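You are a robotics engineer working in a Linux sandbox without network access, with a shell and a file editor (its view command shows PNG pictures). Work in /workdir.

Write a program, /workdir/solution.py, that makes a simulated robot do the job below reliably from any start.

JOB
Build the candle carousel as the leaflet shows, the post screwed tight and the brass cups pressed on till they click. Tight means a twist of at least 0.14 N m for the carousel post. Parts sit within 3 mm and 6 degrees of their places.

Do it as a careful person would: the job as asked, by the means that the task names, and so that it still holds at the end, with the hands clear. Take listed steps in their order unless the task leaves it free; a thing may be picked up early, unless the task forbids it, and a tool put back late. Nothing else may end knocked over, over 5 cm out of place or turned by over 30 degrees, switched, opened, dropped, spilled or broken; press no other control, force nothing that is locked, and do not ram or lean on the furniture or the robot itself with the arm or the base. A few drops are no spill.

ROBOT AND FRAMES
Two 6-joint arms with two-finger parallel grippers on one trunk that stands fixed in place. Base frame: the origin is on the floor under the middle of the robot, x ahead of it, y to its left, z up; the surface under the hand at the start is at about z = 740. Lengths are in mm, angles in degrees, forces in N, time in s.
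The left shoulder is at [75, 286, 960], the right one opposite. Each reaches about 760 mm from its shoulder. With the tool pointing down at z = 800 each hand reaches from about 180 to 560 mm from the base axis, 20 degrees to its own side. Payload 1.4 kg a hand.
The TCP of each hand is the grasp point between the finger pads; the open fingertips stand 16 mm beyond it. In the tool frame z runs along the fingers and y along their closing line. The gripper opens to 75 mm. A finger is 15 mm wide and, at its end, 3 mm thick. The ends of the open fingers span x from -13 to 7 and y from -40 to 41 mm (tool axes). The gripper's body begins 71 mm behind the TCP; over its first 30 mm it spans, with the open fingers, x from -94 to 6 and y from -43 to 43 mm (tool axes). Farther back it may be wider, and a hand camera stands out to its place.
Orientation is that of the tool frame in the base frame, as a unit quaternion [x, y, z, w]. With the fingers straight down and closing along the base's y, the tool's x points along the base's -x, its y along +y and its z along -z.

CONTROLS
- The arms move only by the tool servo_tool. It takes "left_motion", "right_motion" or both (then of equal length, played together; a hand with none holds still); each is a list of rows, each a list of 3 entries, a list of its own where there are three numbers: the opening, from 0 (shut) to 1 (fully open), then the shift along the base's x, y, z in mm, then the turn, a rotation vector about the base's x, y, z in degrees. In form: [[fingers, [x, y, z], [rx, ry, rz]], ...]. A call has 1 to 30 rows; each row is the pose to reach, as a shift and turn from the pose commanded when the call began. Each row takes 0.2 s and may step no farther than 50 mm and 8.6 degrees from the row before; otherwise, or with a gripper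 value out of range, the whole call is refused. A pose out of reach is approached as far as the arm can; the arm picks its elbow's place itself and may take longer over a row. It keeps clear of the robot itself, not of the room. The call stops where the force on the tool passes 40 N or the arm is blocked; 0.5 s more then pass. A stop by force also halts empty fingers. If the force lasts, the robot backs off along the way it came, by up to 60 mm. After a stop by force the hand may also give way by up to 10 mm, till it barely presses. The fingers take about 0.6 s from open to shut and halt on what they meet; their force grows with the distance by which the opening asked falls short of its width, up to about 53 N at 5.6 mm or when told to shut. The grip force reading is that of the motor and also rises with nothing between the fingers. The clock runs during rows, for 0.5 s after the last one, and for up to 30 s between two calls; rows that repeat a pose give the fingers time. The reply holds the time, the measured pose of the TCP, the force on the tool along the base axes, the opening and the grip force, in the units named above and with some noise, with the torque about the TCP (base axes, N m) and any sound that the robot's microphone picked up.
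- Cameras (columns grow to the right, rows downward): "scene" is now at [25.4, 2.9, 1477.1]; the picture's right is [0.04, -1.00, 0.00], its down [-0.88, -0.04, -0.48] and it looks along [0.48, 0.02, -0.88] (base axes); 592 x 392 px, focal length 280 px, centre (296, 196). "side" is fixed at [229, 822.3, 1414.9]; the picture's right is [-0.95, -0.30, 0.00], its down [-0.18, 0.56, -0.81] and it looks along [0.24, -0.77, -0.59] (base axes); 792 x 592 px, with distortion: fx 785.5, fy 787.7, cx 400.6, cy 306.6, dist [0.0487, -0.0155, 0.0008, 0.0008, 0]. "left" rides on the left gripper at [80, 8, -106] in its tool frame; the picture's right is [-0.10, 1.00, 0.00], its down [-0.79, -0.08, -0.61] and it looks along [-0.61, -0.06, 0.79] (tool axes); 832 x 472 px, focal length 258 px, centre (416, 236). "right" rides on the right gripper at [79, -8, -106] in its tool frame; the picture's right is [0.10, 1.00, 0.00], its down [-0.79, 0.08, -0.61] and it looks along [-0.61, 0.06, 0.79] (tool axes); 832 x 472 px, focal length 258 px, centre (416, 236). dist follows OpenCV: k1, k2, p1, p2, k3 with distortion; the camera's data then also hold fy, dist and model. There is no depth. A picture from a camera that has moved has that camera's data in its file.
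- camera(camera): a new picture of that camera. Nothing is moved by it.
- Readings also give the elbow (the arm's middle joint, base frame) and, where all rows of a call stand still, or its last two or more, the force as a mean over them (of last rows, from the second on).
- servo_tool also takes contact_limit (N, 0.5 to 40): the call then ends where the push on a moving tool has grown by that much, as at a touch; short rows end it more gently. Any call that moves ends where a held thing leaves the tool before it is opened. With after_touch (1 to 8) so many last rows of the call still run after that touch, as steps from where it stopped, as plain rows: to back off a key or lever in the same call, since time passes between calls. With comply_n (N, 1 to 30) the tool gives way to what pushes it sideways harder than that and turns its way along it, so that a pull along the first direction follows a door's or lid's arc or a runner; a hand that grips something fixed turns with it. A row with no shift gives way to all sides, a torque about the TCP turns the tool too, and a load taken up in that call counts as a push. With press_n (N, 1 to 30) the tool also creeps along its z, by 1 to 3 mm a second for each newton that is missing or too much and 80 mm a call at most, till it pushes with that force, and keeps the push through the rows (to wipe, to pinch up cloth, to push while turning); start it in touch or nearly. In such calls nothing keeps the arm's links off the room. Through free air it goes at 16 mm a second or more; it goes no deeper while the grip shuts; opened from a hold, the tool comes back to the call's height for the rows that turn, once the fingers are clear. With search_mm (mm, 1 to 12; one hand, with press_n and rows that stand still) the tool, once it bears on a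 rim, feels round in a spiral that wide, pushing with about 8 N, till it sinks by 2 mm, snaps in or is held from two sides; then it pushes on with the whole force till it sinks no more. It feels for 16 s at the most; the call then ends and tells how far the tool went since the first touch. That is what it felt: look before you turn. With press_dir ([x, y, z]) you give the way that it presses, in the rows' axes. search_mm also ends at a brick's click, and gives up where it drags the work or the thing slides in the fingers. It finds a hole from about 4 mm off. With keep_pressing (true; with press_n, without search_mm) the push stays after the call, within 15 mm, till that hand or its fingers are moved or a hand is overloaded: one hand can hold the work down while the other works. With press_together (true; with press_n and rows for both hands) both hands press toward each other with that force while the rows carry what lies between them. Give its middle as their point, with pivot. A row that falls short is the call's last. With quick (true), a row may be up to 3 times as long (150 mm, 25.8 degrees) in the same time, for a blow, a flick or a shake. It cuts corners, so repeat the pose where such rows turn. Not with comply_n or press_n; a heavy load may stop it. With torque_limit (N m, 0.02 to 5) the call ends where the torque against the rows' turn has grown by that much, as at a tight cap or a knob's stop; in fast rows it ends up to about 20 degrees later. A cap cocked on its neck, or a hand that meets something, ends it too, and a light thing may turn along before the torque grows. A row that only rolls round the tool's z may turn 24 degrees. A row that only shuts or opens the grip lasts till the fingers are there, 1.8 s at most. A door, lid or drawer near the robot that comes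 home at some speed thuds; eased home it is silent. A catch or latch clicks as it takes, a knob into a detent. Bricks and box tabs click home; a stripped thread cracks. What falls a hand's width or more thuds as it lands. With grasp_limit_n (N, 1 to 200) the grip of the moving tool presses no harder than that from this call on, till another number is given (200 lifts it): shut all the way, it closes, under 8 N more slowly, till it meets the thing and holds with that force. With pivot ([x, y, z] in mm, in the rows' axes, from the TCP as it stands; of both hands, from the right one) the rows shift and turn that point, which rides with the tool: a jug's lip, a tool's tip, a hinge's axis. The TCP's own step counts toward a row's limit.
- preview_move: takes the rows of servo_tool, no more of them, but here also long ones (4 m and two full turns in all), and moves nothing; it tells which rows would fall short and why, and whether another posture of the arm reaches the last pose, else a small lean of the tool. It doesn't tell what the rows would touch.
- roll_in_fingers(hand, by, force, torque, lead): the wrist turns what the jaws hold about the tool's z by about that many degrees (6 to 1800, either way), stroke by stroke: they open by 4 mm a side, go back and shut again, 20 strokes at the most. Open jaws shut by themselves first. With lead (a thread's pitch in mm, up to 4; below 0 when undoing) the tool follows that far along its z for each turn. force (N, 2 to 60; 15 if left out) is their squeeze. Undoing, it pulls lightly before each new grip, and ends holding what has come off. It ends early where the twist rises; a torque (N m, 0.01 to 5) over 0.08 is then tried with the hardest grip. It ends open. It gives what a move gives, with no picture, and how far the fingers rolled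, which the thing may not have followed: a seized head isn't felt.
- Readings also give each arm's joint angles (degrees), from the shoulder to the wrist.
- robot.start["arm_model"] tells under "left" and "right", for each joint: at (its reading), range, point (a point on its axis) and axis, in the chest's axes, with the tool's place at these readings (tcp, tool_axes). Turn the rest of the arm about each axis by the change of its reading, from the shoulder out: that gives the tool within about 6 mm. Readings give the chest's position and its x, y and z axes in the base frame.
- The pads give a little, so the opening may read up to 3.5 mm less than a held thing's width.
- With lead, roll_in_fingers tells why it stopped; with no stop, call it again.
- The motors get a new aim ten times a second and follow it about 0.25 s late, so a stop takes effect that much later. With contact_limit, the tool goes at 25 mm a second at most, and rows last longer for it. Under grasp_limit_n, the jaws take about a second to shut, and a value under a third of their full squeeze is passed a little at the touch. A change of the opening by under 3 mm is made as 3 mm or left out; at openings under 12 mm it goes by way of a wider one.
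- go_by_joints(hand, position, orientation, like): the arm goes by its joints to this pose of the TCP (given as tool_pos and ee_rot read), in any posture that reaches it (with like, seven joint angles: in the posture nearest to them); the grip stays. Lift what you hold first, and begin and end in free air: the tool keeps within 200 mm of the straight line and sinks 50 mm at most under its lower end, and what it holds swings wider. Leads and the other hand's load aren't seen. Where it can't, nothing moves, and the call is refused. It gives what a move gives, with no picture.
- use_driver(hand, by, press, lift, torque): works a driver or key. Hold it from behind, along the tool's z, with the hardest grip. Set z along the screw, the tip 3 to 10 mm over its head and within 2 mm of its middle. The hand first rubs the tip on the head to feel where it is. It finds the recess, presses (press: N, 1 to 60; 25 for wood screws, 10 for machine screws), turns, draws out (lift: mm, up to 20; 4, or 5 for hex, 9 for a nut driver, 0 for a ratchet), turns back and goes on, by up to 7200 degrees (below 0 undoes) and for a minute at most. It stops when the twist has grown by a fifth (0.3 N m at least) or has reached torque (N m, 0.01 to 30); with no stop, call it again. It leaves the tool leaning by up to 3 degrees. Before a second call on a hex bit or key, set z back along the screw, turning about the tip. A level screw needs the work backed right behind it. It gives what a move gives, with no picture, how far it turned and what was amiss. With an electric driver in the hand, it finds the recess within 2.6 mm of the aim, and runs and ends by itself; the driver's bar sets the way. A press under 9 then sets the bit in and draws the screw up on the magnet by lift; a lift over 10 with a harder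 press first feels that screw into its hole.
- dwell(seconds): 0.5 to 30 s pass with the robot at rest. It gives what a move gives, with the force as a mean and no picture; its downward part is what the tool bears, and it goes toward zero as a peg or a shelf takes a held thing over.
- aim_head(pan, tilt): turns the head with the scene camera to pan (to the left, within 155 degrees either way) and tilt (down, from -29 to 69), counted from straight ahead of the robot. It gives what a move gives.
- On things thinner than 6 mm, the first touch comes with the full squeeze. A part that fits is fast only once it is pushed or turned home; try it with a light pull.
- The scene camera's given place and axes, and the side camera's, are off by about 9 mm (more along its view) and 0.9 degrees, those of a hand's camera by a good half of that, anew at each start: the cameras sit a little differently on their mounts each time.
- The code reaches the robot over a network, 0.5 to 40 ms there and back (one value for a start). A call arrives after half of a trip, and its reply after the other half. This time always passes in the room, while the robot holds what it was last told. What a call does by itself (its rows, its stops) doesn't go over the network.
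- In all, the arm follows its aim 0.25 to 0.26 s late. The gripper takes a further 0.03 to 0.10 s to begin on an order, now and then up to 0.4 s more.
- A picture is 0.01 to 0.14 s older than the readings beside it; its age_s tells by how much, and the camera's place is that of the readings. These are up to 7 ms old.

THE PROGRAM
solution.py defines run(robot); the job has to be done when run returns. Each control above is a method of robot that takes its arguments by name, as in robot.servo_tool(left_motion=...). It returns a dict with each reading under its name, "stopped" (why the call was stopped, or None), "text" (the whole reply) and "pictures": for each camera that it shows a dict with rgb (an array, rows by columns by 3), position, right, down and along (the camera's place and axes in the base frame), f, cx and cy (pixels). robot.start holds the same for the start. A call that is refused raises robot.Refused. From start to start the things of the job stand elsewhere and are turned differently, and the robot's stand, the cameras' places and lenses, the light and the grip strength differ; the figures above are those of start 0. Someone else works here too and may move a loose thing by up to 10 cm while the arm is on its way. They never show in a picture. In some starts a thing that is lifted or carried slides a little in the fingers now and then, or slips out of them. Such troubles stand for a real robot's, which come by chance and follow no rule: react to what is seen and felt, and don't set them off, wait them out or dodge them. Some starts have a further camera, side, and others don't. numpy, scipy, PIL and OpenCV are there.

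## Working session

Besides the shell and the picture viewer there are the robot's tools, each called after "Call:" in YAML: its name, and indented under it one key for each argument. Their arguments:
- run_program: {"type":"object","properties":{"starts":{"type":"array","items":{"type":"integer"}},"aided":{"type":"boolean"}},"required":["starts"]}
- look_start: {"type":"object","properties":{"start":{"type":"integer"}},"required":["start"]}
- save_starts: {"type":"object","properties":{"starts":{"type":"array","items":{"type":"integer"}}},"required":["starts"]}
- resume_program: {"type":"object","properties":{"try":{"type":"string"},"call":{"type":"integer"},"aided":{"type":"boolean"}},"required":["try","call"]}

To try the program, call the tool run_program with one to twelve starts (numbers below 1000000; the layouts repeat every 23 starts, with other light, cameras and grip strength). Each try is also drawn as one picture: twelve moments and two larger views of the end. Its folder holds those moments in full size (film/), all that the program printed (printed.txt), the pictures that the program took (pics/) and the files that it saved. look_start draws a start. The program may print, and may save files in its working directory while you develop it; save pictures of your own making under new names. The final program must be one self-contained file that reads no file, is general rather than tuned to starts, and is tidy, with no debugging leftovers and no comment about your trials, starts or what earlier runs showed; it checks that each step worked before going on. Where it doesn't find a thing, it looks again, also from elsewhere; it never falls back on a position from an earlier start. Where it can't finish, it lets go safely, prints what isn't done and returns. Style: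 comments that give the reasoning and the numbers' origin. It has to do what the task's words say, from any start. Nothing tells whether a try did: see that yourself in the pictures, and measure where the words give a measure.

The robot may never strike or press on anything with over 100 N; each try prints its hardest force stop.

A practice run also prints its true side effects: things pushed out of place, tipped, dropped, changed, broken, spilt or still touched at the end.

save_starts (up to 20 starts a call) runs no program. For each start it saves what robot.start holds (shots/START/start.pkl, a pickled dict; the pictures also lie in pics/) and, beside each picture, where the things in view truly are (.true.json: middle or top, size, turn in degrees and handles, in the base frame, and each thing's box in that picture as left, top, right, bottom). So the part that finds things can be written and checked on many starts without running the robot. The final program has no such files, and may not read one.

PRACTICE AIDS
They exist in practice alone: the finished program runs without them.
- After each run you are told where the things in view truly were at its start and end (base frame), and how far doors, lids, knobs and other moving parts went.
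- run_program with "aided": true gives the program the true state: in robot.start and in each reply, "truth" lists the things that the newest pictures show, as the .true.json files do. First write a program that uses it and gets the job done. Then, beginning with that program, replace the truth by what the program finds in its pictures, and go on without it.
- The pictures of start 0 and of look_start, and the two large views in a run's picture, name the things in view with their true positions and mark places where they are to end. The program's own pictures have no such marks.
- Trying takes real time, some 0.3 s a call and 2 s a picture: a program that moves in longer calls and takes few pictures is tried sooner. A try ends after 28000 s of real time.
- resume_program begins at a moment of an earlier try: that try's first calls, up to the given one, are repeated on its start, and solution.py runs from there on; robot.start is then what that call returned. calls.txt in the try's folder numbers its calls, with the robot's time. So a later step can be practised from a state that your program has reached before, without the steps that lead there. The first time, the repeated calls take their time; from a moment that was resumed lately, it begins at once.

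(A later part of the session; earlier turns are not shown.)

```bash
cd /workdir && cat src/c_vision.py src/d_arm.py
```

```text
# ---------------------------------------------------------------------------------------------
# Pictures
# ---------------------------------------------------------------------------------------------

TABLE_RGB = np.float32([95, 122, 150])  # every picture is balanced so that the table has this


def sample(image, uv):
    uv = np.asarray(uv, np.float32)
    return cv2.remap(image, uv[..., 0], uv[..., 1], cv2.INTER_LINEAR,
                     borderMode=cv2.BORDER_REPLICATE)


class Shot:
    """A hand camera's picture, with the true pose of the camera as far as it is known."""

    def __init__(self, picture, eye):
        self.raw, self.eye = picture["rgb"], eye
        self.f = picture["f"]
        self.centre = np.array([picture["cx"], picture["cy"]]) - 0.5
        self.hidden = np.zeros(self.raw.shape[:2], np.float32)  # 1 where the gripper is
        self.maps = {}

    @cached_property
    def rgb(self):
        rgb = self.raw.astype(np.float32)
        some = rgb[::4, ::4].reshape(-1, 3)
        blue = some[(some[:, 2] > 1.35 * some[:, 0]) & (some[:, 2] > 1.1 * some[:, 1])
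                    & (some[:, 2] > 80)]
        return rgb * (TABLE_RGB / np.median(blue, axis=0)) if len(blue) > 300 else rgb

    @cached_property
    def logs(self):
        """log(R/G), log(G/B), which shade hardly changes, and the log of the brightness."""
        r, g, b = cv2.split(np.log(cv2.GaussianBlur(self.rgb, (0, 0), 0.6) + 4))
        return r - g, g - b, np.maximum(np.maximum(r, g), b) - np.float32(np.log(154))

    def colour(self, name):
        """How well each pixel has a material's colour, from 0 to 1."""
        if name not in self.maps:
            self.maps[name] = COLOURS[name](*self.logs).astype(np.float32)
        return self.maps[name]

    def project(self, points):
        p = (np.asarray(points, float) - self.eye[:3, 3]) @ self.eye[:3, :3]
        return p[..., :2] / np.maximum(p[..., 2:], 1.0) * self.f + self.centre

    def sees(self, uv):
        rows, columns = self.hidden.shape
        inside = (uv > 3).all(-1) & (uv[..., 0] < columns - 4) & (uv[..., 1] < rows - 4)
        return inside & (sample(self.hidden, uv[None])[0] < 0.5)

    def flat(self, image, height, origin, size, cell):
        """The picture laid onto a level plane; the result's rows run along x."""
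        grid = np.array([[0, cell, origin[0]], [cell, 0, origin[1]], [0, 0, height], [0, 0, 1]])
        lens = np.array([[self.f, 0, self.centre[0]], [0, self.f, self.centre[1]], [0, 0, 1]])
        to_picture = lens @ inv(self.eye)[:3] @ grid
        flat = cv2.warpPerspective(image, to_picture, (size[1], size[0]),
                                   flags=cv2.INTER_LINEAR | cv2.WARP_INVERSE_MAP)
        depth = (to_picture[2, 0] * np.arange(size[1]) + to_picture[2, 2]
                 + to_picture[2, 1] * np.arange(size[0])[:, None])
        flat[depth < 20] = 0
        return flat

    def hulls(self, shape, pose):
        return [cv2.convexHull(self.project(apply(pose, piece)).astype(np.float32))[:, 0]
                for piece in shape.pieces]

    def mask(self, shape, pose, grow=0):
        mask = np.zeros(self.hidden.shape, np.uint8)
        for hull in self.hulls(shape, pose):
            cv2.fillConvexPoly(mask, np.int32(np.clip(hull, -3000, 3000) * 8), 1, shift=3)
        return cv2.dilate(mask, np.ones((2 * grow + 1,) * 2, np.uint8)) if grow else mask


def hue(u, v):
    return np.degrees(np.arctan2(u, v))


# u = log(R/G), v = log(G/B), w = log brightness, as Shot.logs gives them. Typical (u, v), read
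# off balanced pictures: table (-.25, -.21), base (.37, .28), post (.27, .40), vane (.11, .30),
# brass (.2, 1), red (1, 0), tree (-.6, .4), fingers and paper (0, 0).
COLOURS = {
    "table": lambda u, v, w: ramp(-u - v, 0.1, 0.3) * ramp(-v, 0.0, 0.1),
    "green": lambda u, v, w: ramp(np.minimum(-u, v + 0.1), 0.08, 0.25),
    "red": lambda u, v, w: ramp(u - 1.2 * np.maximum(v, 0), 0.28, 0.5),
    "brown": lambda u, v, w: (ramp(u + v, 0.1, 0.35) * ramp(hue(u, v), 36, 44)
                              * ramp(hue(u, v), 85, 72)),
    "beech": lambda u, v, w: (ramp(u + v, 0.3, 0.48) * ramp(hue(u, v), 45, 39)
                              * ramp(hue(u, v), 20, 27) * ramp(v, 0.85, 0.65)),
    "birch": lambda u, v, w: (ramp(u + v, 0.12, 0.24) * ramp(hue(u, v), 38, 30)
                              * ramp(hue(u, v), -10, 5) * ramp(v, 0.7, 0.55)),
    "brass": lambda u, v, w: ramp(v - 0.8 * np.abs(u) + 0.18 * ramp(w, -0.5, -0.7), 0.25, 0.45),
    "dark": lambda u, v, w: ramp(w, -0.35, -0.7) * ramp(np.hypot(u, v), 0.26, 0.14),
    "shade": lambda u, v, w: -1.6 * w,
    # When edges are sought, some other colours count half: a tree is nearly black in the hand's
    # shadow, and the hub's glow reddens a vane.
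    "green edge": lambda u, v, w: np.maximum(COLOURS["green"](u, v, w), ramp(w, -1.0, -1.7) / 2),
    "birch edge": lambda u, v, w: (COLOURS["birch"](u, v, w) + ramp(u + v, 0.12, 0.24)
                                   * ramp(hue(u, v), 68, 58) * ramp(hue(u, v), -10, 5)) / 2,
}


def silhouette(shot, shape, pose, spacing=2.5):
    """Points on the outline of a union of convex pieces, and its outward normals there."""
    rings = []
    for piece in shape.pieces:
        uv = shot.project(apply(pose, piece))
        order = cv2.convexHull(uv.astype(np.float32), returnPoints=False)[:, 0]
        corners = uv[order]
        sides = np.roll(corners, -1, axis=0) - corners
        rings.append((piece[order], corners, unit(sides[:, ::-1] * [1, -1]), norm(sides)))
    points, normals = [], []
    for own, (piece, corners, outward, lengths) in enumerate(rings):
        ends = np.r_[0, np.cumsum(lengths)]
        along = np.arange(0.3, ends[-1], max(spacing, ends[-1] / 200))
        k = np.searchsorted(ends, along) - 1
        share = ((along - ends[k]) / lengths[k])[:, None]
        on = piece[k] * (1 - share) + np.roll(piece, -1, axis=0)[k] * share
        beside = shot.project(apply(pose, on)) + 0.8 * outward[k]
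        free = np.ones(len(k), bool)
        for other, (_, corners2, outward2, _) in enumerate(rings):
            if other != own:
                free &= (beside @ outward2.T - (corners2 * outward2).sum(1)).max(1) > 0
        points.append(on[free])
        normals.append(outward[k][free])
    return np.vstack(points), np.vstack(normals)


def mouth_edges(shot, shape, pose):
    """Points round the mouths of holes that face the camera, with normals out of the hole."""
    points, outward = shape.mouths
    world = apply(pose, points)
    facing = unit(shot.eye[:3, 3] - world) @ pose[:3, 2] > 0.25
    along = shot.project(apply(pose, points + 0.1 * np.cross(Z, outward))) - shot.project(world)
    return points[facing], unit(along[:, ::-1] * [-1, 1])[facing]


def seek(shot, uv, normals, colour, reach):
    """Along each normal, the place where a colour ends: offsets in pixels, and weights.

    The colour map only picks the edge. Its exact place is where the picture itself changes
    fastest, which does not depend on thresholds.
    """
    steps = np.arange(-reach - 3, reach + 3.1, 0.5)
    lines = uv[:, None] + steps[:, None] * normals[:, None]
    beside = 0.8 * normals[:, None, ::-1] * [1, -1]
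    rgb, amount = (sum(sample(image, lines + k * beside) for k in (-1, 0, 1)) / 3
                   for image in (shot.rgb, shot.colour(colour)))
    change = norm(ndimage.gaussian_filter1d(rgb, 1.3, axis=1, order=1)) * 2
    fall = ndimage.correlate1d(amount, np.array([1, 1, 1, 1, .5, 0, -.5, -1, -1, -1, -1]) / 4.5,
                               axis=1)
    peak = (change >= np.roll(change, 1, 1)) & (change > np.roll(change, -1, 1))
    merit = (np.clip(fall, 0, 1) * change / (change + 12) * peak * (np.abs(steps) <= reach)
             * np.exp(-0.5 * (steps / reach) ** 2))
    k, rows = np.clip(merit.argmax(1), 1, len(steps) - 2), np.arange(len(uv))
    before, at, after = change[rows, k - 1], change[rows, k], change[rows, k + 1]
    offset = steps[k] + 0.25 * (before - after) / np.minimum(before - 2 * at + after, -1e-6)
    weight = ramp(fall[rows, k], 0.1, 0.4) * ramp(at, 2.5, 10) * (merit[rows, k] > 0)
    return np.where(weight > 0, offset, 0), weight


def find_edges(shot, shape, pose, reach, covered=None):
    """A shape's edges in a picture: (points on the shape, normals, pixels found, weights)."""
    if isinstance(shape, Group):
        covered = np.zeros(shot.hidden.shape, np.uint8) if covered is None else covered.copy()
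        found = []
        for member, at in sorted(shape.others, key=lambda other: norm(
                apply(pose @ other[1], other[0].middle) - shot.eye[:3, 3])):
            points, *rest = find_edges(shot, member, pose @ at, reach, covered)
            found.append((apply(at, points), *rest))
            covered |= shot.mask(member, pose @ at, 1)
        found.append(find_edges(shot, shape.first, pose, reach, covered))
        return [np.concatenate(column) for column in zip(*found)]
    edge = shape.colour + " edge"
    sets = [(*silhouette(shot, shape, pose), edge if edge in COLOURS else shape.colour)]
    if shape.mouths is not None:
        sets.append((*mouth_edges(shot, shape, pose), "shade"))
    found = [(np.zeros((0, 3)), np.zeros((0, 2)), np.zeros((0, 2)), np.zeros(0))]
    for points, normals, colour in sets:
        if not len(points):
            continue
        uv = shot.project(apply(pose, points))
        seen = shot.sees(uv) & (points[:, 2] > shape.hidden_below)
        if covered is not None:
            seen &= sample(covered, uv[None])[0] == 0
        if seen.any():
            offset, weight = seek(shot, uv[seen], normals[seen], colour, reach)
            found.append((points[seen], normals[seen],
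                          uv[seen] + offset[:, None] * normals[seen], weight))
    return [np.concatenate(column) for column in zip(*found)]


def edge_equations(shot, pose, edges, about):
    """How far the edges miss (pixels), and how a twist of the shape about a point changes it."""
    points, normals, pixels, _ = edges
    world = apply(pose, points)
    p = (world - shot.eye[:3, 3]) @ shot.eye[:3, :3]
    slope = np.c_[normals, -(normals * p[:, :2]).sum(1) / p[:, 2]] * shot.f / p[:, 2:]
    slope = slope @ shot.eye[:3, :3].T
    miss = ((shot.project(world) - pixels) * normals).sum(1)
    return miss, np.c_[slope, np.radians(np.cross(world - about, slope))]


EDGE_NOISE = 0.7  # pixels; twice the scatter of one point, since neighbours err alike


class Fit:
    """A shape's pose in one or more pictures, found by pulling its edges onto theirs.

    `spread` tells how far the pose may be from `prior` (one sigma: three shifts of the shape's
    middle and three turns, along `axes`). `share` is the part of the edges in view that lie
    where they should, which tells whether the thing is there at all.
    """

    def __init__(self, shots, shape, prior, spread, reaches=(8, 5, 3, 2, 2), start=None,
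                 axes=np.eye(3), covered=None):
        stiffness = np.kron(np.eye(2), axes[:3, :3]) / np.asarray(spread, float)
        stiffness = stiffness @ stiffness.T
        covered = covered or [None] * len(shots)
        pose = prior if start is None else start
        for reach in reaches:
            self.edges = [find_edges(s, shape, pose, reach, c) for s, c in zip(shots, covered)]
            strength = np.concatenate([e[3] for e in self.edges])
            for width in (reach / 2, reach / 3, reach / 4):
                about = apply(pose, shape.middle)
                miss, slope = map(np.concatenate, zip(*(
                    edge_equations(s, pose, e, about) for s, e in zip(shots, self.edges))))
                weight = strength / (1 + (miss / width) ** 2) ** 2 / EDGE_NOISE ** 2
                self.information = slope.T * weight @ slope
                step = np.linalg.solve(
                    self.information + stiffness,
                    stiffness @ gap(prior, pose, shape.middle) - slope.T @ (weight * miss))
                pose = twist(step, about) @ pose
        self.pose = pose
        self.count = len(miss)
        self.share = ((np.abs(miss) < 1.1) & (strength > 0.2)).sum() / max(len(miss), 20)
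        self.doubt = np.sqrt(np.diag(inv(self.information + stiffness)))


def best_turn(shots, shape, pose, period):
    """The pose turned about its own axis so that its holes lie on the darkest places."""
    points, outward = shape.mouths

    def darkness(turned):
        total = 0.0
        for shot in shots:
            inner, outer = (shot.project(apply(turned, points + k * outward)) for k in (-2.5, 3))
            contrast = np.diff(sample(shot.colour("shade"), np.array([outer, inner])), axis=0)[0]
            total += np.clip(contrast, -1, 1) @ (shot.sees(inner) & shot.sees(outer))
        return total

    return max((pose @ turn(a * Z) for a in np.arange(-period / 2, period / 2, 2)), key=darkness)


# ---------------------------------------------------------------------------------------------
# Arms. Link lengths and joint ranges are those of robot.start["arm_model"]; a posture is the
# six joints that move. `side` is 1 for the left arm and -1 for the right.
# ---------------------------------------------------------------------------------------------

LINKS = np.array([[60, 0, 960], [20, 0, 0], [0, 0, 264.05], [245.05, 0, 60], [74, 0, 0],
                  [0, 0, 0]])
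WRIST = np.array([-44.05, 0, -166.3])  # where the last two axes cross, in the tool frame
FLANGE = shift([166.3, 0, -44.05]) @ turn(90 * Y)
# The elbow is straight at 13.8. Under about 31 the hand drifts by centimetres that the readings
# don't show, so it is kept above that.
LOWEST = np.array([-148, -88, 32, -88, 2, -118.0])
HIGHEST = np.array([173, 118, 175, 88, 178, 118.0])
STIFFNESS = np.array([1.4, 1.4, 1.4, 0.175, 0.175, 0.175])  # N m per degree, from pushing
PLATFORM = np.array([160.0, 893.0])  # front edge (x) and top (z) of the slab that bears the arms


def joint_axes(side):
    return np.array([-side * Z, Y, Y, Y, side * Z, -side * X])


def link_poses(side, postures):
    """The poses of the six links and of the tool, for one posture or an array of them."""
    angles = np.asarray(postures, float) - [0, 0, 90, 0, 90, 0]
    pose, poses = shift(300 * side * Y), []
    for k, axis in enumerate(joint_axes(side)):
        step = np.broadcast_to(shift(LINKS[k]), angles.shape[:-1] + (4, 4)).copy()
        cross, angle = np.cross(np.eye(3), axis), np.radians(angles[..., k, None, None])
        step[..., :3, :3] += np.sin(angle) * cross + (1 - np.cos(angle)) * (cross @ cross)
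        pose = pose @ step
        poses.append(pose)
    return np.stack(poses + [pose @ FLANGE], axis=-3)


def forward(side, postures):
    return link_poses(side, postures)[..., 6, :, :]


def joint_room(postures):
    return np.minimum(postures - LOWEST, HIGHEST - postures).min(-1)


def inverse(side, poses):
    """The elbow-up posture for each tool pose, and the degrees left to the nearest joint stop."""
    upper, lower = LINKS[2, 2], norm(LINKS[3])
    bend = np.arctan2(LINKS[3, 2], LINKS[3, 0])
    wrist = poses[..., :3, :3] @ WRIST + poses[..., :3, 3] - LINKS[0] - 300 * side * Y
    bearing = np.arctan2(wrist[..., 1], wrist[..., 0])
    cos, sin = np.cos(bearing), np.sin(bearing)
    ahead = cos[..., None] * poses[..., 0, :3] + sin[..., None] * poses[..., 1, :3]
    across = cos[..., None] * poses[..., 1, :3] - sin[..., None] * poses[..., 0, :3]
    dip = np.arctan2(-poses[..., 2, 2], ahead[..., 2])
    out = norm(wrist[..., :2]) - LINKS[1, 0] - LINKS[4, 0] * np.cos(dip)
    up = wrist[..., 2] + LINKS[4, 0] * np.sin(dip)
    elbow = np.arccos(np.clip((out**2 + up**2 - upper**2 - lower**2) / (2 * upper * lower), -1, 1))
    shoulder = np.arctan2(out, up) - np.arctan2(lower * np.sin(elbow), upper + lower * np.cos(elbow))
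    postures = np.degrees(np.stack([
        -side * bearing, shoulder, elbow + bend, dip - shoulder - elbow - bend + np.pi / 2,
        np.pi / 2 + side * np.arcsin(np.clip(across[..., 2], -1, 1)),
        -side * np.arctan2(across[..., 0], across[..., 1])], axis=-1))
    return postures, joint_room(postures)


def gravity_torques(side, postures):
    """N m on each joint, from rough masses (kg) at the middles of the links."""
    links = link_poses(side, postures)
    at = links[..., :3, 3]
    masses = [(1.4, (at[..., 1, :] + at[..., 2, :]) / 2), (1.0, (at[..., 2, :] + at[..., 3, :]) / 2),
              (0.45, (at[..., 3, :] + at[..., 4, :]) / 2),
              (0.4, (links[..., 6, :, :] @ [-44, 0, -146, 1])[..., :3]),
              (0.75, (links[..., 6, :, :] @ [-36, 0, -91, 1])[..., :3])]
    return np.stack([
        sum((np.cross(centre - at[..., k, :], -9.81e-3 * mass * Z)
             * (links[..., k, :3, :3] @ axis)).sum(-1) for mass, centre in masses[max(k - 1, 0):])
        for k, axis in enumerate(joint_axes(side))], axis=-1)


def densify(postures, step):
    return np.vstack([np.linspace(a, b, int(np.abs(b - a).max() / step) + 2)[:-1]
                      for a, b in zip(postures, postures[1:])] + [postures[-1]])


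def straight(start, goal, point=(0, 0, 0)):
    """Poses along the way on which a point of the tool goes straight; the start is left out."""
    step = gap(goal, start, point)
    count = int(max(norm(step[:3]) / 10, norm(step[3:]) / 4)) + 1
    return np.array([twist(step * k / count, apply(start, point)) @ start
                     for k in range(1, count + 1)])


def camera_pose(picture):
    pose = shift(picture["position"])
    u, _, v = np.linalg.svd(np.c_[picture["right"], picture["down"], picture["along"]])
    pose[:3, :3] = u @ v
    return pose


class Arm:
    """One arm. Poses are true poses unless they are called readings or aims; postures are
    always as the motors count them."""

    # What separates the readings from the truth: six joint offsets, each joint's sag in degrees
    # per N m, and a twist of the arm's foot. Means and sigmas, from calibrating a dozen arms.
    TYPICAL = np.array([0, 0.5, -0.5, 0, 0, 0, 0, 0.03, 0.03, 0.4, 0.6, 0, 0, 0, 0, 0, -1.2, 0])
    DOUBT = np.array([0.6, 1, 1, 2.5, 2.5, 2.5, 0.01, 0.03, 0.05, 0.25, 0.3, 0.01,
                      12, 6, 6, 0.3, 0.4, 0.01])

    def __init__(self, robot, name):
        self.robot, self.name = robot, name
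        self.side = 1 if name == "left" else -1
        self.shoulder = LINKS[0] + 300 * self.side * Y
        self.errors = self.TYPICAL
        self.opening = 75.0
        self.load, self.load_width = None, 0.0  # the part in the fingers
        self.snaps = 0
        self.note(robot.start)
        self.aim = self.reading
        self.given_mount = inv(self.reading) @ camera_pose(robot.start["pictures"][name])
        self.mount, self.mounts = self.given_mount, []

    def note(self, reply):
        self.reply = reply
        self.reading = shift(reply[self.name + "_tool_pos"])
        self.reading[:3, :3] = Rotation.from_quat(reply[self.name + "_ee_rot"]).as_matrix()
        self.width = reply[self.name + "_gripper_width"]
        self.force = np.array(reply[self.name + "_contact_force"])
        self.snaps += any(line.startswith("heard") and ("snap" in line or "click" in line)
                          for line in reply["text"].split("\n"))

    def joint_errors(self, postures):
        return self.errors[:6] + self.errors[6:12] * gravity_torques(self.side, postures)

    def links(self, postures):
        return (twist(self.errors[12:], self.shoulder)
                @ link_poses(self.side, postures + self.joint_errors(postures)))

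    def tool(self, postures):
        return self.links(postures)[..., 6, :, :]

    def true(self, readings):
        return self.tool(inverse(self.side, readings)[0])

    def solve(self, poses):
        """Postures for tool poses, and the degrees that each leaves to the nearest joint stop."""
        joints = inverse(self.side, inv(twist(self.errors[12:], self.shoulder)) @ poses)[0]
        postures = joints - self.joint_errors(joints - self.errors[:6])
        return postures, joint_room(postures)

    @property
    def pose(self):
        return self.true(self.reading)

    @property
    def posture(self):
        return inverse(self.side, self.reading)[0]

    @property
    def lead(self):
        """How far each joint's aim is ahead of it."""
        return inverse(self.side, self.aim)[0] - self.posture

    def look(self):
        picture = self.robot.camera(camera=self.name)["pictures"][self.name]
        if len(self.mounts) < 7:  # one rounded reading is 0.4 mm off, the median of seven isn't
            self.mounts.append(gap(inv(self.reading) @ camera_pose(picture), self.given_mount))
        self.reading = camera_pose(picture) @ inv(self.given_mount)
        shot = Shot(picture, np.eye(4))
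        shot.arm, shot.reading, shot.width = self, self.reading, self.width
        return self.place(shot)

    def place(self, shot):
        """Gives one of this arm's pictures its pose and its blind area, by the calibration."""
        shot.tool = self.true(shot.reading)
        shot.eye = shot.tool @ self.mount
        shot.hidden = shot.mask(gripper(shot.width), shot.tool, 2).astype(np.float32)
        return shot

    def send(self, aims, **options):
        """Commands rows of poses as the motors read them; returns why it stopped, if it did."""
        for first in range(0, len(aims), 30):
            batch = aims[first:first + 30]
            rows = [[self.opening / 75, *gap(aim, self.aim).reshape(2, 3).tolist()]
                    for aim in batch]
            self.note(self.robot.servo_tool(**{self.name + "_motion": rows}, **options))
            short = self.reply["stopped"] or "out of reach" in self.reply["text"]
            self.aim = self.reading if short else batch[-1]
            if self.load and self.width < max(self.load_width - 7, self.load_width / 3):
                lost, self.load = self.load, None
                raise Trouble(f"a {lost.kind.name} slipped out of the {self.name} hand")
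            if self.reply["stopped"]:
                return self.reply["stopped"]
        return None

    def follow(self, postures, pace=1.0, **options):
        """Goes through postures at that share of the top speed, easing in and out so that the
        soft joints don't swing on."""
        postures = np.clip(postures, LOWEST - [1, 1, 5, 1, 1, 1], HIGHEST + 1)
        fine = densify(np.vstack([inverse(self.side, self.aim)[0], postures]), 0.5)
        poses = forward(self.side, fine)
        length = np.r_[0, np.cumsum(np.maximum.reduce([
            norm(np.diff(poses[:, :3, 3], axis=0)) / 42,
            norm(rotvec(poses[1:] @ inv(poses[:-1]))) / 8,
            np.abs(np.diff(fine, axis=0))[:, :4].max(1) / 6]))]
        for count in itertools.count(1):
            k = np.arange(1, count + 1)
            done = np.cumsum(np.minimum.reduce([np.full(count, pace), 0.35 * k, 0.2 * k[::-1]]))
            if done[-1] >= length[-1]:
                break
        return self.send(forward(self.side, np.column_stack([
            np.interp(done / done[-1] * length[-1], length, joint) for joint in fine.T])), **options)

    def move(self, goal, pace=0.4, **options):
        """Straight to a pose, which friction lets the hand miss by some mm."""
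        return self.follow(self.solve(straight(self.pose, goal))[0], pace, **options)

    def lean(self, *offsets, rows=3, **options):
        """Shifts the aim through offsets from where it is now. In free air the hand follows to
        within a mm or two; against something fixed the arm is a spring of about 0.7 N/mm."""
        corners = np.vstack([np.zeros(3), *offsets]) @ self.pose[:3, :3] @ self.reading[:3, :3].T
        return self.send([shift(step) @ self.aim for a, b in zip(corners, corners[1:])
                          for step in np.linspace(a, b, rows + 1)[1:]], **options)

    def settle(self, goal, within, tries=3):
        """Moves the aim by what is missing till the hand is there."""
        for _ in range(tries):
            miss = goal[:3, 3] - self.pose[:3, 3]
            if (np.abs(miss) < within).all() or self.lean(np.clip(0.8 * miss, -5, 5), rows=2):
                return

    def spring(self, force, point):
        """The leads with which the joints make a force at a point, and no other."""
        links = self.links(self.posture)[:6]
        axes = np.einsum("kij,kj->ki", links[:, :3, :3], joint_axes(self.side))
        return np.cross(axes, point - links[:, :3, 3]) @ force / 1000 / STIFFNESS

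    def relax(self, lead):
        """Stops pushing: `lead` is what it was in free air."""
        self.follow([self.posture + lead], 0.3)

    def grip(self, opening, force=200):
        self.opening = opening
        if opening:
            self.load = None
        self.send([self.aim] * 2, grasp_limit_n=force)
```

```bash
cd /workdir && cat src/e_calibrate.py src/f_parts.py src/g_world.py
```

```text
# ---------------------------------------------------------------------------------------------
# Calibration
# ---------------------------------------------------------------------------------------------

# The part of the table that the arms can reach, as a grid.
CORNER, CELL, GRID = np.array([120.0, -680.0]), 4.0, (180, 360)
RIM = Shape("brown", BASE.pieces)


def find_mount(arm, shots):
    """Where the camera truly sits on the hand, from how the open fingers show in it."""
    old = arm.given_mount
    arm.given_mount = twist(np.median(arm.mounts, axis=0), old[:3, 3]) @ old
    for shot in shots:
        shot.reading = shot.reading @ old @ inv(arm.given_mount)
    views = [Shot({"rgb": s.raw, "f": s.f, "cx": s.centre[0] + 0.5, "cy": s.centre[1] + 0.5},
                  arm.given_mount) for s in shots[:4]]
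    for view in views:
        view.hidden[int(view.centre[1] + 0.21 * view.f):] = 1  # the sliders begin here
    # The stated mount may be a centimetre off, so the fit is begun from several sides.
    fit = max((Fit(views, fingers(shots[0].width), np.eye(4), [4, 4, 5, 0.35, 0.35, 0.35],
                   (14, 10, 7, 5, 4, 3, 2), shift(start))
               for start in [np.zeros(3), *box((0,), (-7, 7), (-7, 7))]), key=lambda fit: fit.share)
    if fit.share < 0.4:
        raise Trouble(f"the {arm.name} camera does not show the fingers")
    arm.mount = inv(fit.pose) @ arm.given_mount


def spot_base(shots):
    """The base anywhere on the table: the one brown disc that is 200 mm wide."""
    seen = sum(s.flat(1 - s.hidden, TABLE + 15, CORNER, GRID, CELL) for s in shots)
    brown = sum(s.flat((s.colour("brown") - s.colour("table")) * (1 - s.hidden), TABLE + 15,
                       CORNER, GRID, CELL) for s in shots) / (seen + 0.01)
    radius = np.hypot(*np.mgrid[-30:31, -30:31]) * CELL
    disc = np.float32(radius < 95) - ((radius > 105) & (radius < 120))
    score = cv2.filter2D(brown, -1, disc, borderType=cv2.BORDER_CONSTANT)
    return shift([*(CORNER + CELL * np.array(np.unravel_index(score.argmax(), GRID))), TABLE])


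def fit_base(shot, guess, spread, reaches):
    """The base in one picture, whichever way it is turned; None if it isn't clearly there."""
    rim = Fit([shot], RIM, guess, spread, reaches)
    if rim.share < 0.3:
        return None
    fit = Fit([shot], BASE, best_turn([shot], BASE, rim.pose, 90), [10, 10, 10, 3, 3, 5],
              (4, 3, 2, 2))
    return fit if fit.share > 0.55 and fit.count > 110 else None


def calibrate(arms, shots):
    """Finds the joint errors that make all pictures agree on one base, lying on the table."""
    sightings = [(s, fit_base(s, spot_base([s]), [20, 20, 20, 3, 3, 0.1], (16, 11, 7, 5, 3)))
                 for s in shots]
    sightings = [(s, fit) for s, fit in sightings if fit]
    if not sightings:
        raise Trouble("the base is not in sight")
    middle = np.median([fit.pose[:2, 3] for _, fit in sightings], axis=0)
    turns = np.radians([4 * heading(fit.pose[:, 0]) for _, fit in sightings])
    base = shift([*middle, TABLE]) @ turn(np.angle(np.exp(1j * turns).sum(), deg=True) / 4 * Z)
    for _ in range(2):
        base = adjust_arms(arms, sightings, base)
        sightings = [(s, fit_base(s.arm.place(s), base, [5, 5, 5, 1, 1, 0.1], (6, 4, 3)))
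                     for s in shots]
        sightings = [(s, fit) for s, fit in sightings if fit]
    for arm in arms:
        if sum(s.arm is arm and norm(fit.pose[:3, 3] - base[:3, 3]) < 6
               for s, fit in sightings) < 4:
            raise Trouble(f"too few pictures of the {arm.name} hand agree on the base")
    return base


def adjust_arms(arms, sightings, base):
    """One least-squares round over both arms' errors and the base's place and turn."""
    groups = []
    for arm in arms:
        own = [(s, fit) for s, fit in sightings if s.arm is arm]
        if own:
            # The holes repeat every 90 degrees. Backlash adds about 0.6 mm and 0.15 degrees
            # to what a picture leaves open.
            seen = [inv(s.tool) @ fit.pose @ turn(90 * Z * round(
                heading((inv(fit.pose) @ base)[:, 0]) / 90)) for s, fit in own]
            scales = [np.linalg.cholesky(inv(inv(fit.information + 1e-3 * np.eye(6))
                                             + np.diag([0.6**2] * 3 + [0.15**2] * 3))).T
                      for _, fit in own]
            groups.append((arm, np.array([s.reading for s, _ in own]), np.array(seen),
                           np.array(scales)))

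    def moved(x):
        return twist([x[0], x[1], 0, 0, 0, x[2]], base[:3, 3]) @ base

    def misses(x):
        target, result = moved(x), []
        for (arm, readings, seen, scales), scaled in zip(groups, np.split(x[3:], len(groups))):
            arm.errors = Arm.TYPICAL + scaled * Arm.DOUBT
            found = arm.true(readings) @ seen
            miss = np.c_[(found - target)[:, :3] @ [*BASE.middle, 1], rotvec(found @ inv(target))]
            # In the middle of the workspace the fingertips are within a few mm of their reading.
            middle = tool_pose([400, 150 * arm.side, 800])
            result += [np.einsum("nij,nj->ni", scales, miss).ravel(), scaled,
                       gap(arm.true(middle), middle)[:3] / 3]
        return np.concatenate(result)

    x = np.zeros(3 + len(Arm.DOUBT) * len(groups))
    for loss in ("soft_l1", "cauchy"):
        x = least_squares(misses, x, loss=loss, f_scale=2.5, max_nfev=20).x
    misses(x)
    return moved(x)


# ---------------------------------------------------------------------------------------------
# The kinds of parts, and finding them
# ---------------------------------------------------------------------------------------------

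def leaning(angle):
    """Which way is up, in a round part's frame, when its axis leans by this much."""
    return apply(turn(angle * Y), Z)


class Kind:
    """`rests` are the ways a part can lie: which way is up in its frame, and the heights of
    its lowest point above the table (on a rack or on the base it is not 0). They are the faces
    of the part's hull that have its centre of mass above them."""

    def __init__(self, name, shape, count, rests):
        self.name, self.shape, self.count, self.rests = name, shape, count, rests
        self.round = shape is not VANE
        self.usual = 1 if self.round else 3  # how many of the rests occur without a fall

    def resting(self, up, yaw=0.0, place=(0, 0), height=0.0):
        """The pose in which the part rests with its middle over a place."""
        up = unit(np.array(up, float))
        pose = turn(yaw * Z) @ turn(swing(up, Z) if up[2] > -0.999 else 180 * X)
        return shift([*(place - apply(pose, self.shape.middle)[:2]),
                      TABLE + height - apply(pose, self.shape.corners)[:, 2].min()]) @ pose


ON_SIDE, BLADE_FLAT = (0.106, -0.982, 0.159), (-0.16, -0.54, 0.83)  # the usual rests of a vane
UPSIDE_DOWN = (-0.1, 0.5, -0.86)
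# Attitudes from which a vane that is let go tips into the first two, by its centre of mass.
TIPS_ON_SIDE, TIPS_FLAT = (0.14, -0.96, -0.26), (-0.13, -0.62, 0.77)
KINDS = {kind.name: kind for kind in (
    Kind("post", POST, 1, [(Z, [0]), (leaning(92), [0, 20])]),
    Kind("tree", TREE, 4, [(Z, [0, 20]), (leaning(101), [0, 20])]),
    Kind("cup", CUP, 4, [(Z, [0, 20]), (leaning(90), [0, 20]), (-Z, [0, 20])]),
    Kind("candle", CANDLE, 4, [(Z, [0, 6]), (leaning(90), [0, 20])]),
    Kind("hub", HUB, 1, [(Z, [0, 20]), (leaning(90), [0]), (-Z, [0, 20])]),
    Kind("vane", VANE, 6, [(ON_SIDE, [0, 20]), (BLADE_FLAT, [0, 10, 20]), ((-0.05, 0, 1), [11]),
                           ((0.132, 0.991, 0), [0]), (UPSIDE_DOWN, [0, 20])]))}
LEVELS = np.arange(0, 133, CELL)  # heights above the table; the post's wood ends at 124


class Survey:
    """Several pictures merged into a grid of small cubes over the table.

    For each colour a cube holds the pictures' vote, from 1 (all show that colour there) to -1
    (all show bare table behind it). Any other colour may be something in the way, so it counts
    only a third against.
    """

    def __init__(self, shots):
        self.shots = shots
        names = ["table", "brown", "beech", "green", "brass", "red", "birch"]
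        sums = np.zeros((len(LEVELS), *GRID, len(names) + 1), np.float32)
        cells = CORNER + CELL * np.moveaxis(np.indices(GRID), 0, -1)
        for shot in shots:
            seen = 1 - shot.hidden
            layers = np.dstack([shot.colour(name) * seen for name in names] + [seen])
            nearness = np.float32(200**2 / (200**2 + norm(cells - shot.eye[:2, 3]) ** 2))
            for k, level in enumerate(LEVELS):
                flat = np.dstack([shot.flat(layers[..., c:c + 4].copy(), TABLE + level, CORNER,
                                            GRID, CELL) for c in (0, 4)])
                sums[k] += flat * nearness[..., None]
        self.shares = dict(zip(names, np.moveaxis(sums[..., :-1] / (sums[..., -1:] + 0.05), -1, 0)))

    def votes(self, colour):
        own, table = self.shares[colour], self.shares["table"]
        return own - table - (1 - own - table) / 3

    def showing(self, shape, pose):
        """The pictures that have a shape in view, the best first."""
        core = apply(pose, shape.core)
        merits = [(s.sees(s.project(core)).mean(), norm(s.eye[:3, 3] - core[0])) for s in self.shots]
        return [self.shots[k] for k in np.argsort([far / 1000 - seen for seen, far in merits])
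                if merits[k][0] > 0.7]

    def presence(self, shape, pose):
        """The best pictures' vote for a shape's colour inside it; 0 if none has it in view."""
        votes = []
        for shot in self.showing(shape, pose)[:5]:
            uv = shot.project(apply(pose, shape.core))[None]
            own, table = (sample(shot.colour(name), uv).mean() for name in (shape.colour, "table"))
            votes.append(own - table - (1 - own - table) / 3)
        return np.mean(votes) if votes else 0.0

    def guesses(self, kind):
        """Resting poses in which a kind's shape covers its colour and little else, best first:
        (score, whether it is a usual rest, pose)."""
        votes = self.votes(kind.shape.colour)
        seeds = np.argwhere(votes[:12].max(0) > 0.25)
        votes = np.pad(votes, ((0, 30), (30, 30), (30, 30)), constant_values=-1)
        strides = np.array([votes.shape[2], 1, votes[0].size])
        anchors = (seeds + 30) @ strides[:2]
        guesses = []
        # End for end a lying part covers much the same cubes, so both ways get their guesses.
        for (rest, (up, heights)), half in itertools.product(enumerate(kind.rests), (0, 180)):
            yaws = [0] if kind.round and abs(up[2]) > 0.99 else range(half, half + 180, 8)
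            if half not in yaws:
                continue
            poses = [kind.resting(up, yaw, height=h) for h in heights for yaw in yaws]
            scores = np.zeros((len(poses), len(seeds)))
            for score, pose in zip(scores, poses):
                for points, sign in ((kind.shape.core, 1), (kind.shape.halo, -1)):
                    cubes = np.rint((apply(pose, points) - TABLE * Z) / CELL).astype(int)
                    cubes = cubes[cubes[:, 2] >= 0]
                    score += sign * votes.ravel()[anchors[:, None] + cubes @ strides].mean(1)
            best, left = scores.argmax(0), scores.max(0)
            for _ in range(kind.count + 4):
                if not len(left) or left.max() < 0.45:
                    break
                k = left.argmax()
                guesses.append((left[k], rest < kind.usual,
                                shift([*(CORNER + CELL * seeds[k]), 0]) @ poses[best[k]]))
                left[norm(seeds - seeds[k]) * CELL < 20] = 0
        return sorted(guesses, key=lambda guess: -guess[0] - guess[1])

    def confirm(self, kind, pose):
        """Fits a guess to the pictures that show it best; returns the pose and how well it fits."""
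        shots = self.showing(kind.shape, pose)[:4]
        if not shots:
            return pose, 0.0
        lean = 0.3 if kind.round and abs(pose[2, 2]) > 0.99 else 6
        pose = Fit(shots, kind.shape, pose, [4, 4, 0.3, lean, lean, 6], (5, 3, 2)).pose
        shares = sorted(Fit([s], kind.shape, pose, [1.5, 1.5, 1.5, 1, 1, 1], (3, 2)).share
                        for s in shots)
        return pose, np.mean(shares[-3:])

    def find(self, kind, taken, seats, fallen):
        """The poses of the parts of one kind, the surest first, leaving out those in `taken`.

        A hub, cup or vane looks much the same upside down, but is hardly so unless one has
        `fallen`. A part that has slipped from the fingers may also be in one of the free `seats`.
        """
        checked, bonus = [], 0.2 if fallen else 1.0
        in_seats = [(1.5 * self.presence(kind.shape, pose), True, pose) for pose in seats * fallen]
        for score, usual, pose in in_seats + self.guesses(kind):
            rival = max([c[0] for c in checked if overlap(kind, pose, c[1])] + [0])
            if (score > 0.55 and rival < score + bonus * usual + 1.9
                    and not any(overlap(kind, pose, other) for other in taken)):
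                pose, share = self.confirm(kind, pose)
                if share > 0.45:
                    checked.append((score + 2 * share + bonus * usual, pose))
        found = []
        for _, pose in sorted(checked, key=lambda c: -c[0]):
            if not any(overlap(kind, pose, other) for other in found):
                found.append(pose)
        return found


def overlap(kind, pose, other):
    return (kind.shape.distance(apply(inv(other) @ pose, kind.shape.core)) < 4).mean() > 0.25


# ---------------------------------------------------------------------------------------------
# What stands on the table, and how much room it leaves
# ---------------------------------------------------------------------------------------------

def map_clutter(shots, known):
    """Points on everything that is neither table nor part, and the cells of bare table.

    A cube is empty if pictures show bare table behind it, and nothing floats. Pixels that show
    known parts say nothing either way.
    """
    sums = np.zeros((len(LEVELS), *GRID, 3), np.float32)
    for shot in shots:
        seen = (1 - shot.hidden) * (sum(shot.mask(shape, pose, 4) for shape, pose in known) == 0)
        wood = np.maximum(shot.colour("brown"), shot.colour("beech"))
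        layers = np.dstack([seen, shot.colour("table") * seen, wood * seen]).astype(np.float32)
        for k, level in enumerate(LEVELS):
            sums[k] += shot.flat(layers, TABLE + level, CORNER, GRID, CELL)
    seen, table, wood = np.moveaxis(sums, -1, 0)
    solid = table < 0.3 + 0.1 * seen
    top = np.zeros(GRID, np.uint8)
    bare = ndimage.binary_opening(~solid[0], np.ones((5, 5)))
    cv2.fillConvexPoly(top, cv2.convexHull(np.argwhere(bare)[:, ::-1].astype(np.int32)), 1)
    top = ndimage.binary_erosion(top, iterations=3, border_value=1)
    solid[0] = ndimage.binary_opening(solid[0] & top & (seen[0] > 0.9), np.ones((2, 2)))
    for shape, pose in known:
        cells = np.argwhere(solid[0])
        near = shape.distance(apply(inv(pose), np.c_[CORNER + CELL * cells,
                                                     np.full(len(cells), TABLE + 3)])) < 3
        solid[0][tuple(cells[near].T)] = False
    heights = np.cumprod(solid, axis=0).sum(0) * CELL + CELL * solid[0]
    blobs, count = ndimage.label(solid[0])
    for blob in (blobs == k + 1 for k in range(count)):
        if blob.sum() < 40:
            heights[blob] = 92  # a small foot may bear a wire that is too thin to carve
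        elif blob.sum() < 1000 and wood[0][blob].sum() > 0.5 * seen[0][blob].sum():
            heights[blob] = np.minimum(heights[blob], 21)  # the racks are 20 mm high
        elif blob.sum() > 1000:
            # A leaflet hides the table behind it. It leans back by 25 to 30 degrees.
            slope = 2.2 * CELL * np.cumsum(blob, axis=0)
            heights[blob] = np.where(heights > LEVELS[-1] + CELL, np.minimum(slope, 230),
                                     np.minimum(heights, slope + 20))[blob]
    columns = heights[..., None] > np.arange(0, 240, CELL)
    shell = np.argwhere(columns & ~ndimage.binary_erosion(columns, border_value=1))
    return shell * CELL + [*CORNER, TABLE], top & ~solid[0]


def ball_grid(xs, ys, zs, radius):
    return np.c_[box(xs, ys, zs), np.full(len(xs) * len(ys) * len(zs), float(radius))]


def finger_balls(width):
    """Balls (x, y, z, radius) that fill the fingers, in the tool frame."""
    rows = [(14.4, 5, -2.6, 3, 1.6), (10, 4, -7, 3, 2.2), (4, 3.5, -12, 3, 2.8),
            (-3, 3, -16, 3, 3.4), (-12, 2.5, -21, 4, 4.4), (-24, 0, -24, 3, 7), (-40, -3, -33, 3, 10)]
    return np.vstack([ball_grid(np.linspace(near, far, count), [s * (width / 2 + r)], [z], r)
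                      for z, near, far, count, r in rows for s in (-1, 1)])


def hand_balls(width):
    """The same for the rest of the hand: sliders, body, motor, wrist and camera."""
    slider = width / 2 + 17
    return np.vstack([
        ball_grid([-58, -40, -22, -3], [-slider, -slider / 3, slider / 3, slider], [-64], 11),
        ball_grid(np.linspace(-81, -7, 5), np.linspace(-36, 36, 5), [-86], 16),
        [[-44, 0, -118, 34], [*WRIST, 48], [88, 0, -114, 24], [55, 0, -135, 20], [20, 0, -135, 20]]])


FOREARM = np.r_[ball_grid([-180, -120, -60], [0], [-30], 50), ball_grid([0, 40], [0], [0], 50)]


# For each kind: what bears it, its homes there, the height above its home at which it meets
# the rim, and the height below which it is surely in. The post's home is where its thread takes.
FITS = {"post": (None, [shift(25.5 * Z)], 8.5, 1.5),
        "tree": (None, [shift([*hole, 15]) for hole in HOLES], 7, 3),
        "cup": (None, [shift([*pin, 20]) for pin in PINS], 6.5, 3.6),
        "candle": ("cup", [shift(12 * Z)], 12.4, 3),
        "hub": ("post", [shift(125.5 * Z)], 11, 3),
        "vane": ("hub", [slot @ shift([19.5, 0, 31]) for slot in SLOTS], 13, 3)}


class Seat:
    """A place for a part: `home` is its pose on the part that bears it, or else on the base."""

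    def __init__(self, bench, name, bearer, number):
        self.bench, self.bearer, self.number = bench, bearer, number
        _, homes, self.depth, self.inside = FITS[name]
        self.home, self.spins = homes[number], name == "vane"
        self.hides = {"tree": 5, "candle": 12.4, "vane": 13}.get(name, -1)

    @property
    def pose(self):
        return self.bench.on(self.bearer) @ self.home


class Part:
    """A thing on the table. Once it is built in, it has a `seat`, and `home` is its pose on
    what bears it. `held` is its pose in the tool frame while it is carried."""

    def __init__(self, kind, pose):
        self.kind, self.shape, self.pose = kind, kind.shape, pose
        self.seat = self.home = self.held = self.gripped = self.choice = None
        self.failures = np.zeros(2 * len(GRASPS[kind.name]))  # by arm and grasp

    @property
    def showing(self):
        """Its shape without what is hidden in its seat, or in the candles' rack."""
        if self.seat:
            return self.shape.sunk(self.seat.hides)
        in_rack = self.shape is CANDLE and tilt(self.pose) < 10 and self.pose[2, 3] > TABLE + 2.5
        return self.shape.sunk(14) if in_rack else self.shape


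class Room:
    """Tells how far an arm keeps from everything, as things stand now."""

    AMPLE = 18.0  # more clearance than this isn't worth telling apart

    def __init__(self, clutter, base, parts, rotor=False):
        """With `rotor`, all the space under the finished rotor counts as taken."""
        self.base = base[:3, 3]
        self.drum = (116, 197) if rotor else (100, 20)  # radius and height
        self.tree = cKDTree(np.vstack([clutter, [self.base]]
                                      + [apply(part.pose, part.shape.skin) for part in parts]),
                            balanced_tree=False)

    def from_things(self, points, reach):
        """Distances from everything but the table itself."""
        slab = np.abs(points - [0, 0, PLATFORM[1] - 30]) - [PLATFORM[0], 430, 30]
        base = np.stack([norm(points[..., :2] - self.base[:2]), points[..., 2] - TABLE],
                        axis=-1) - self.drum
        return np.minimum.reduce([self.tree.query(points, distance_upper_bound=reach)[0],
                                  norm(np.maximum(slab, 0)), norm(np.maximum(base, 0))])

    def around(self, poses, balls, rise=0.0):
        """For each pose, the clearance of balls that ride on it, after lifting them by `rise`."""
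        points = np.c_[balls[:, :3], np.ones(len(balls))] @ poses[..., :3, :].swapaxes(-1, -2)
        points[..., 2] += rise
        room = np.minimum(points[..., 2] - TABLE - balls[:, 3], self.AMPLE).min(-1)
        for radius in np.unique(balls[:, 3]):
            room = np.minimum(room, self.from_things(points[..., balls[:, 3] == radius, :],
                                                     radius + self.AMPLE).min(-1) - radius)
        return room

    def clearance(self, arm, postures, width, load=None, fingers_rise=0.0):
        """For each posture. `load` is points on a held part, in the tool frame."""
        links = arm.links(postures)
        tools = links[..., 6, :, :]
        rooms = [self.around(tools, finger_balls(width), fingers_rise),
                 self.around(tools, hand_balls(width)),
                 self.around(links[..., 3, :, :], FOREARM)]
        if load is not None:
            rooms.append(self.around(tools, np.c_[load, np.full(len(load), 2.0)]))
        return np.min(rooms, axis=0)
```

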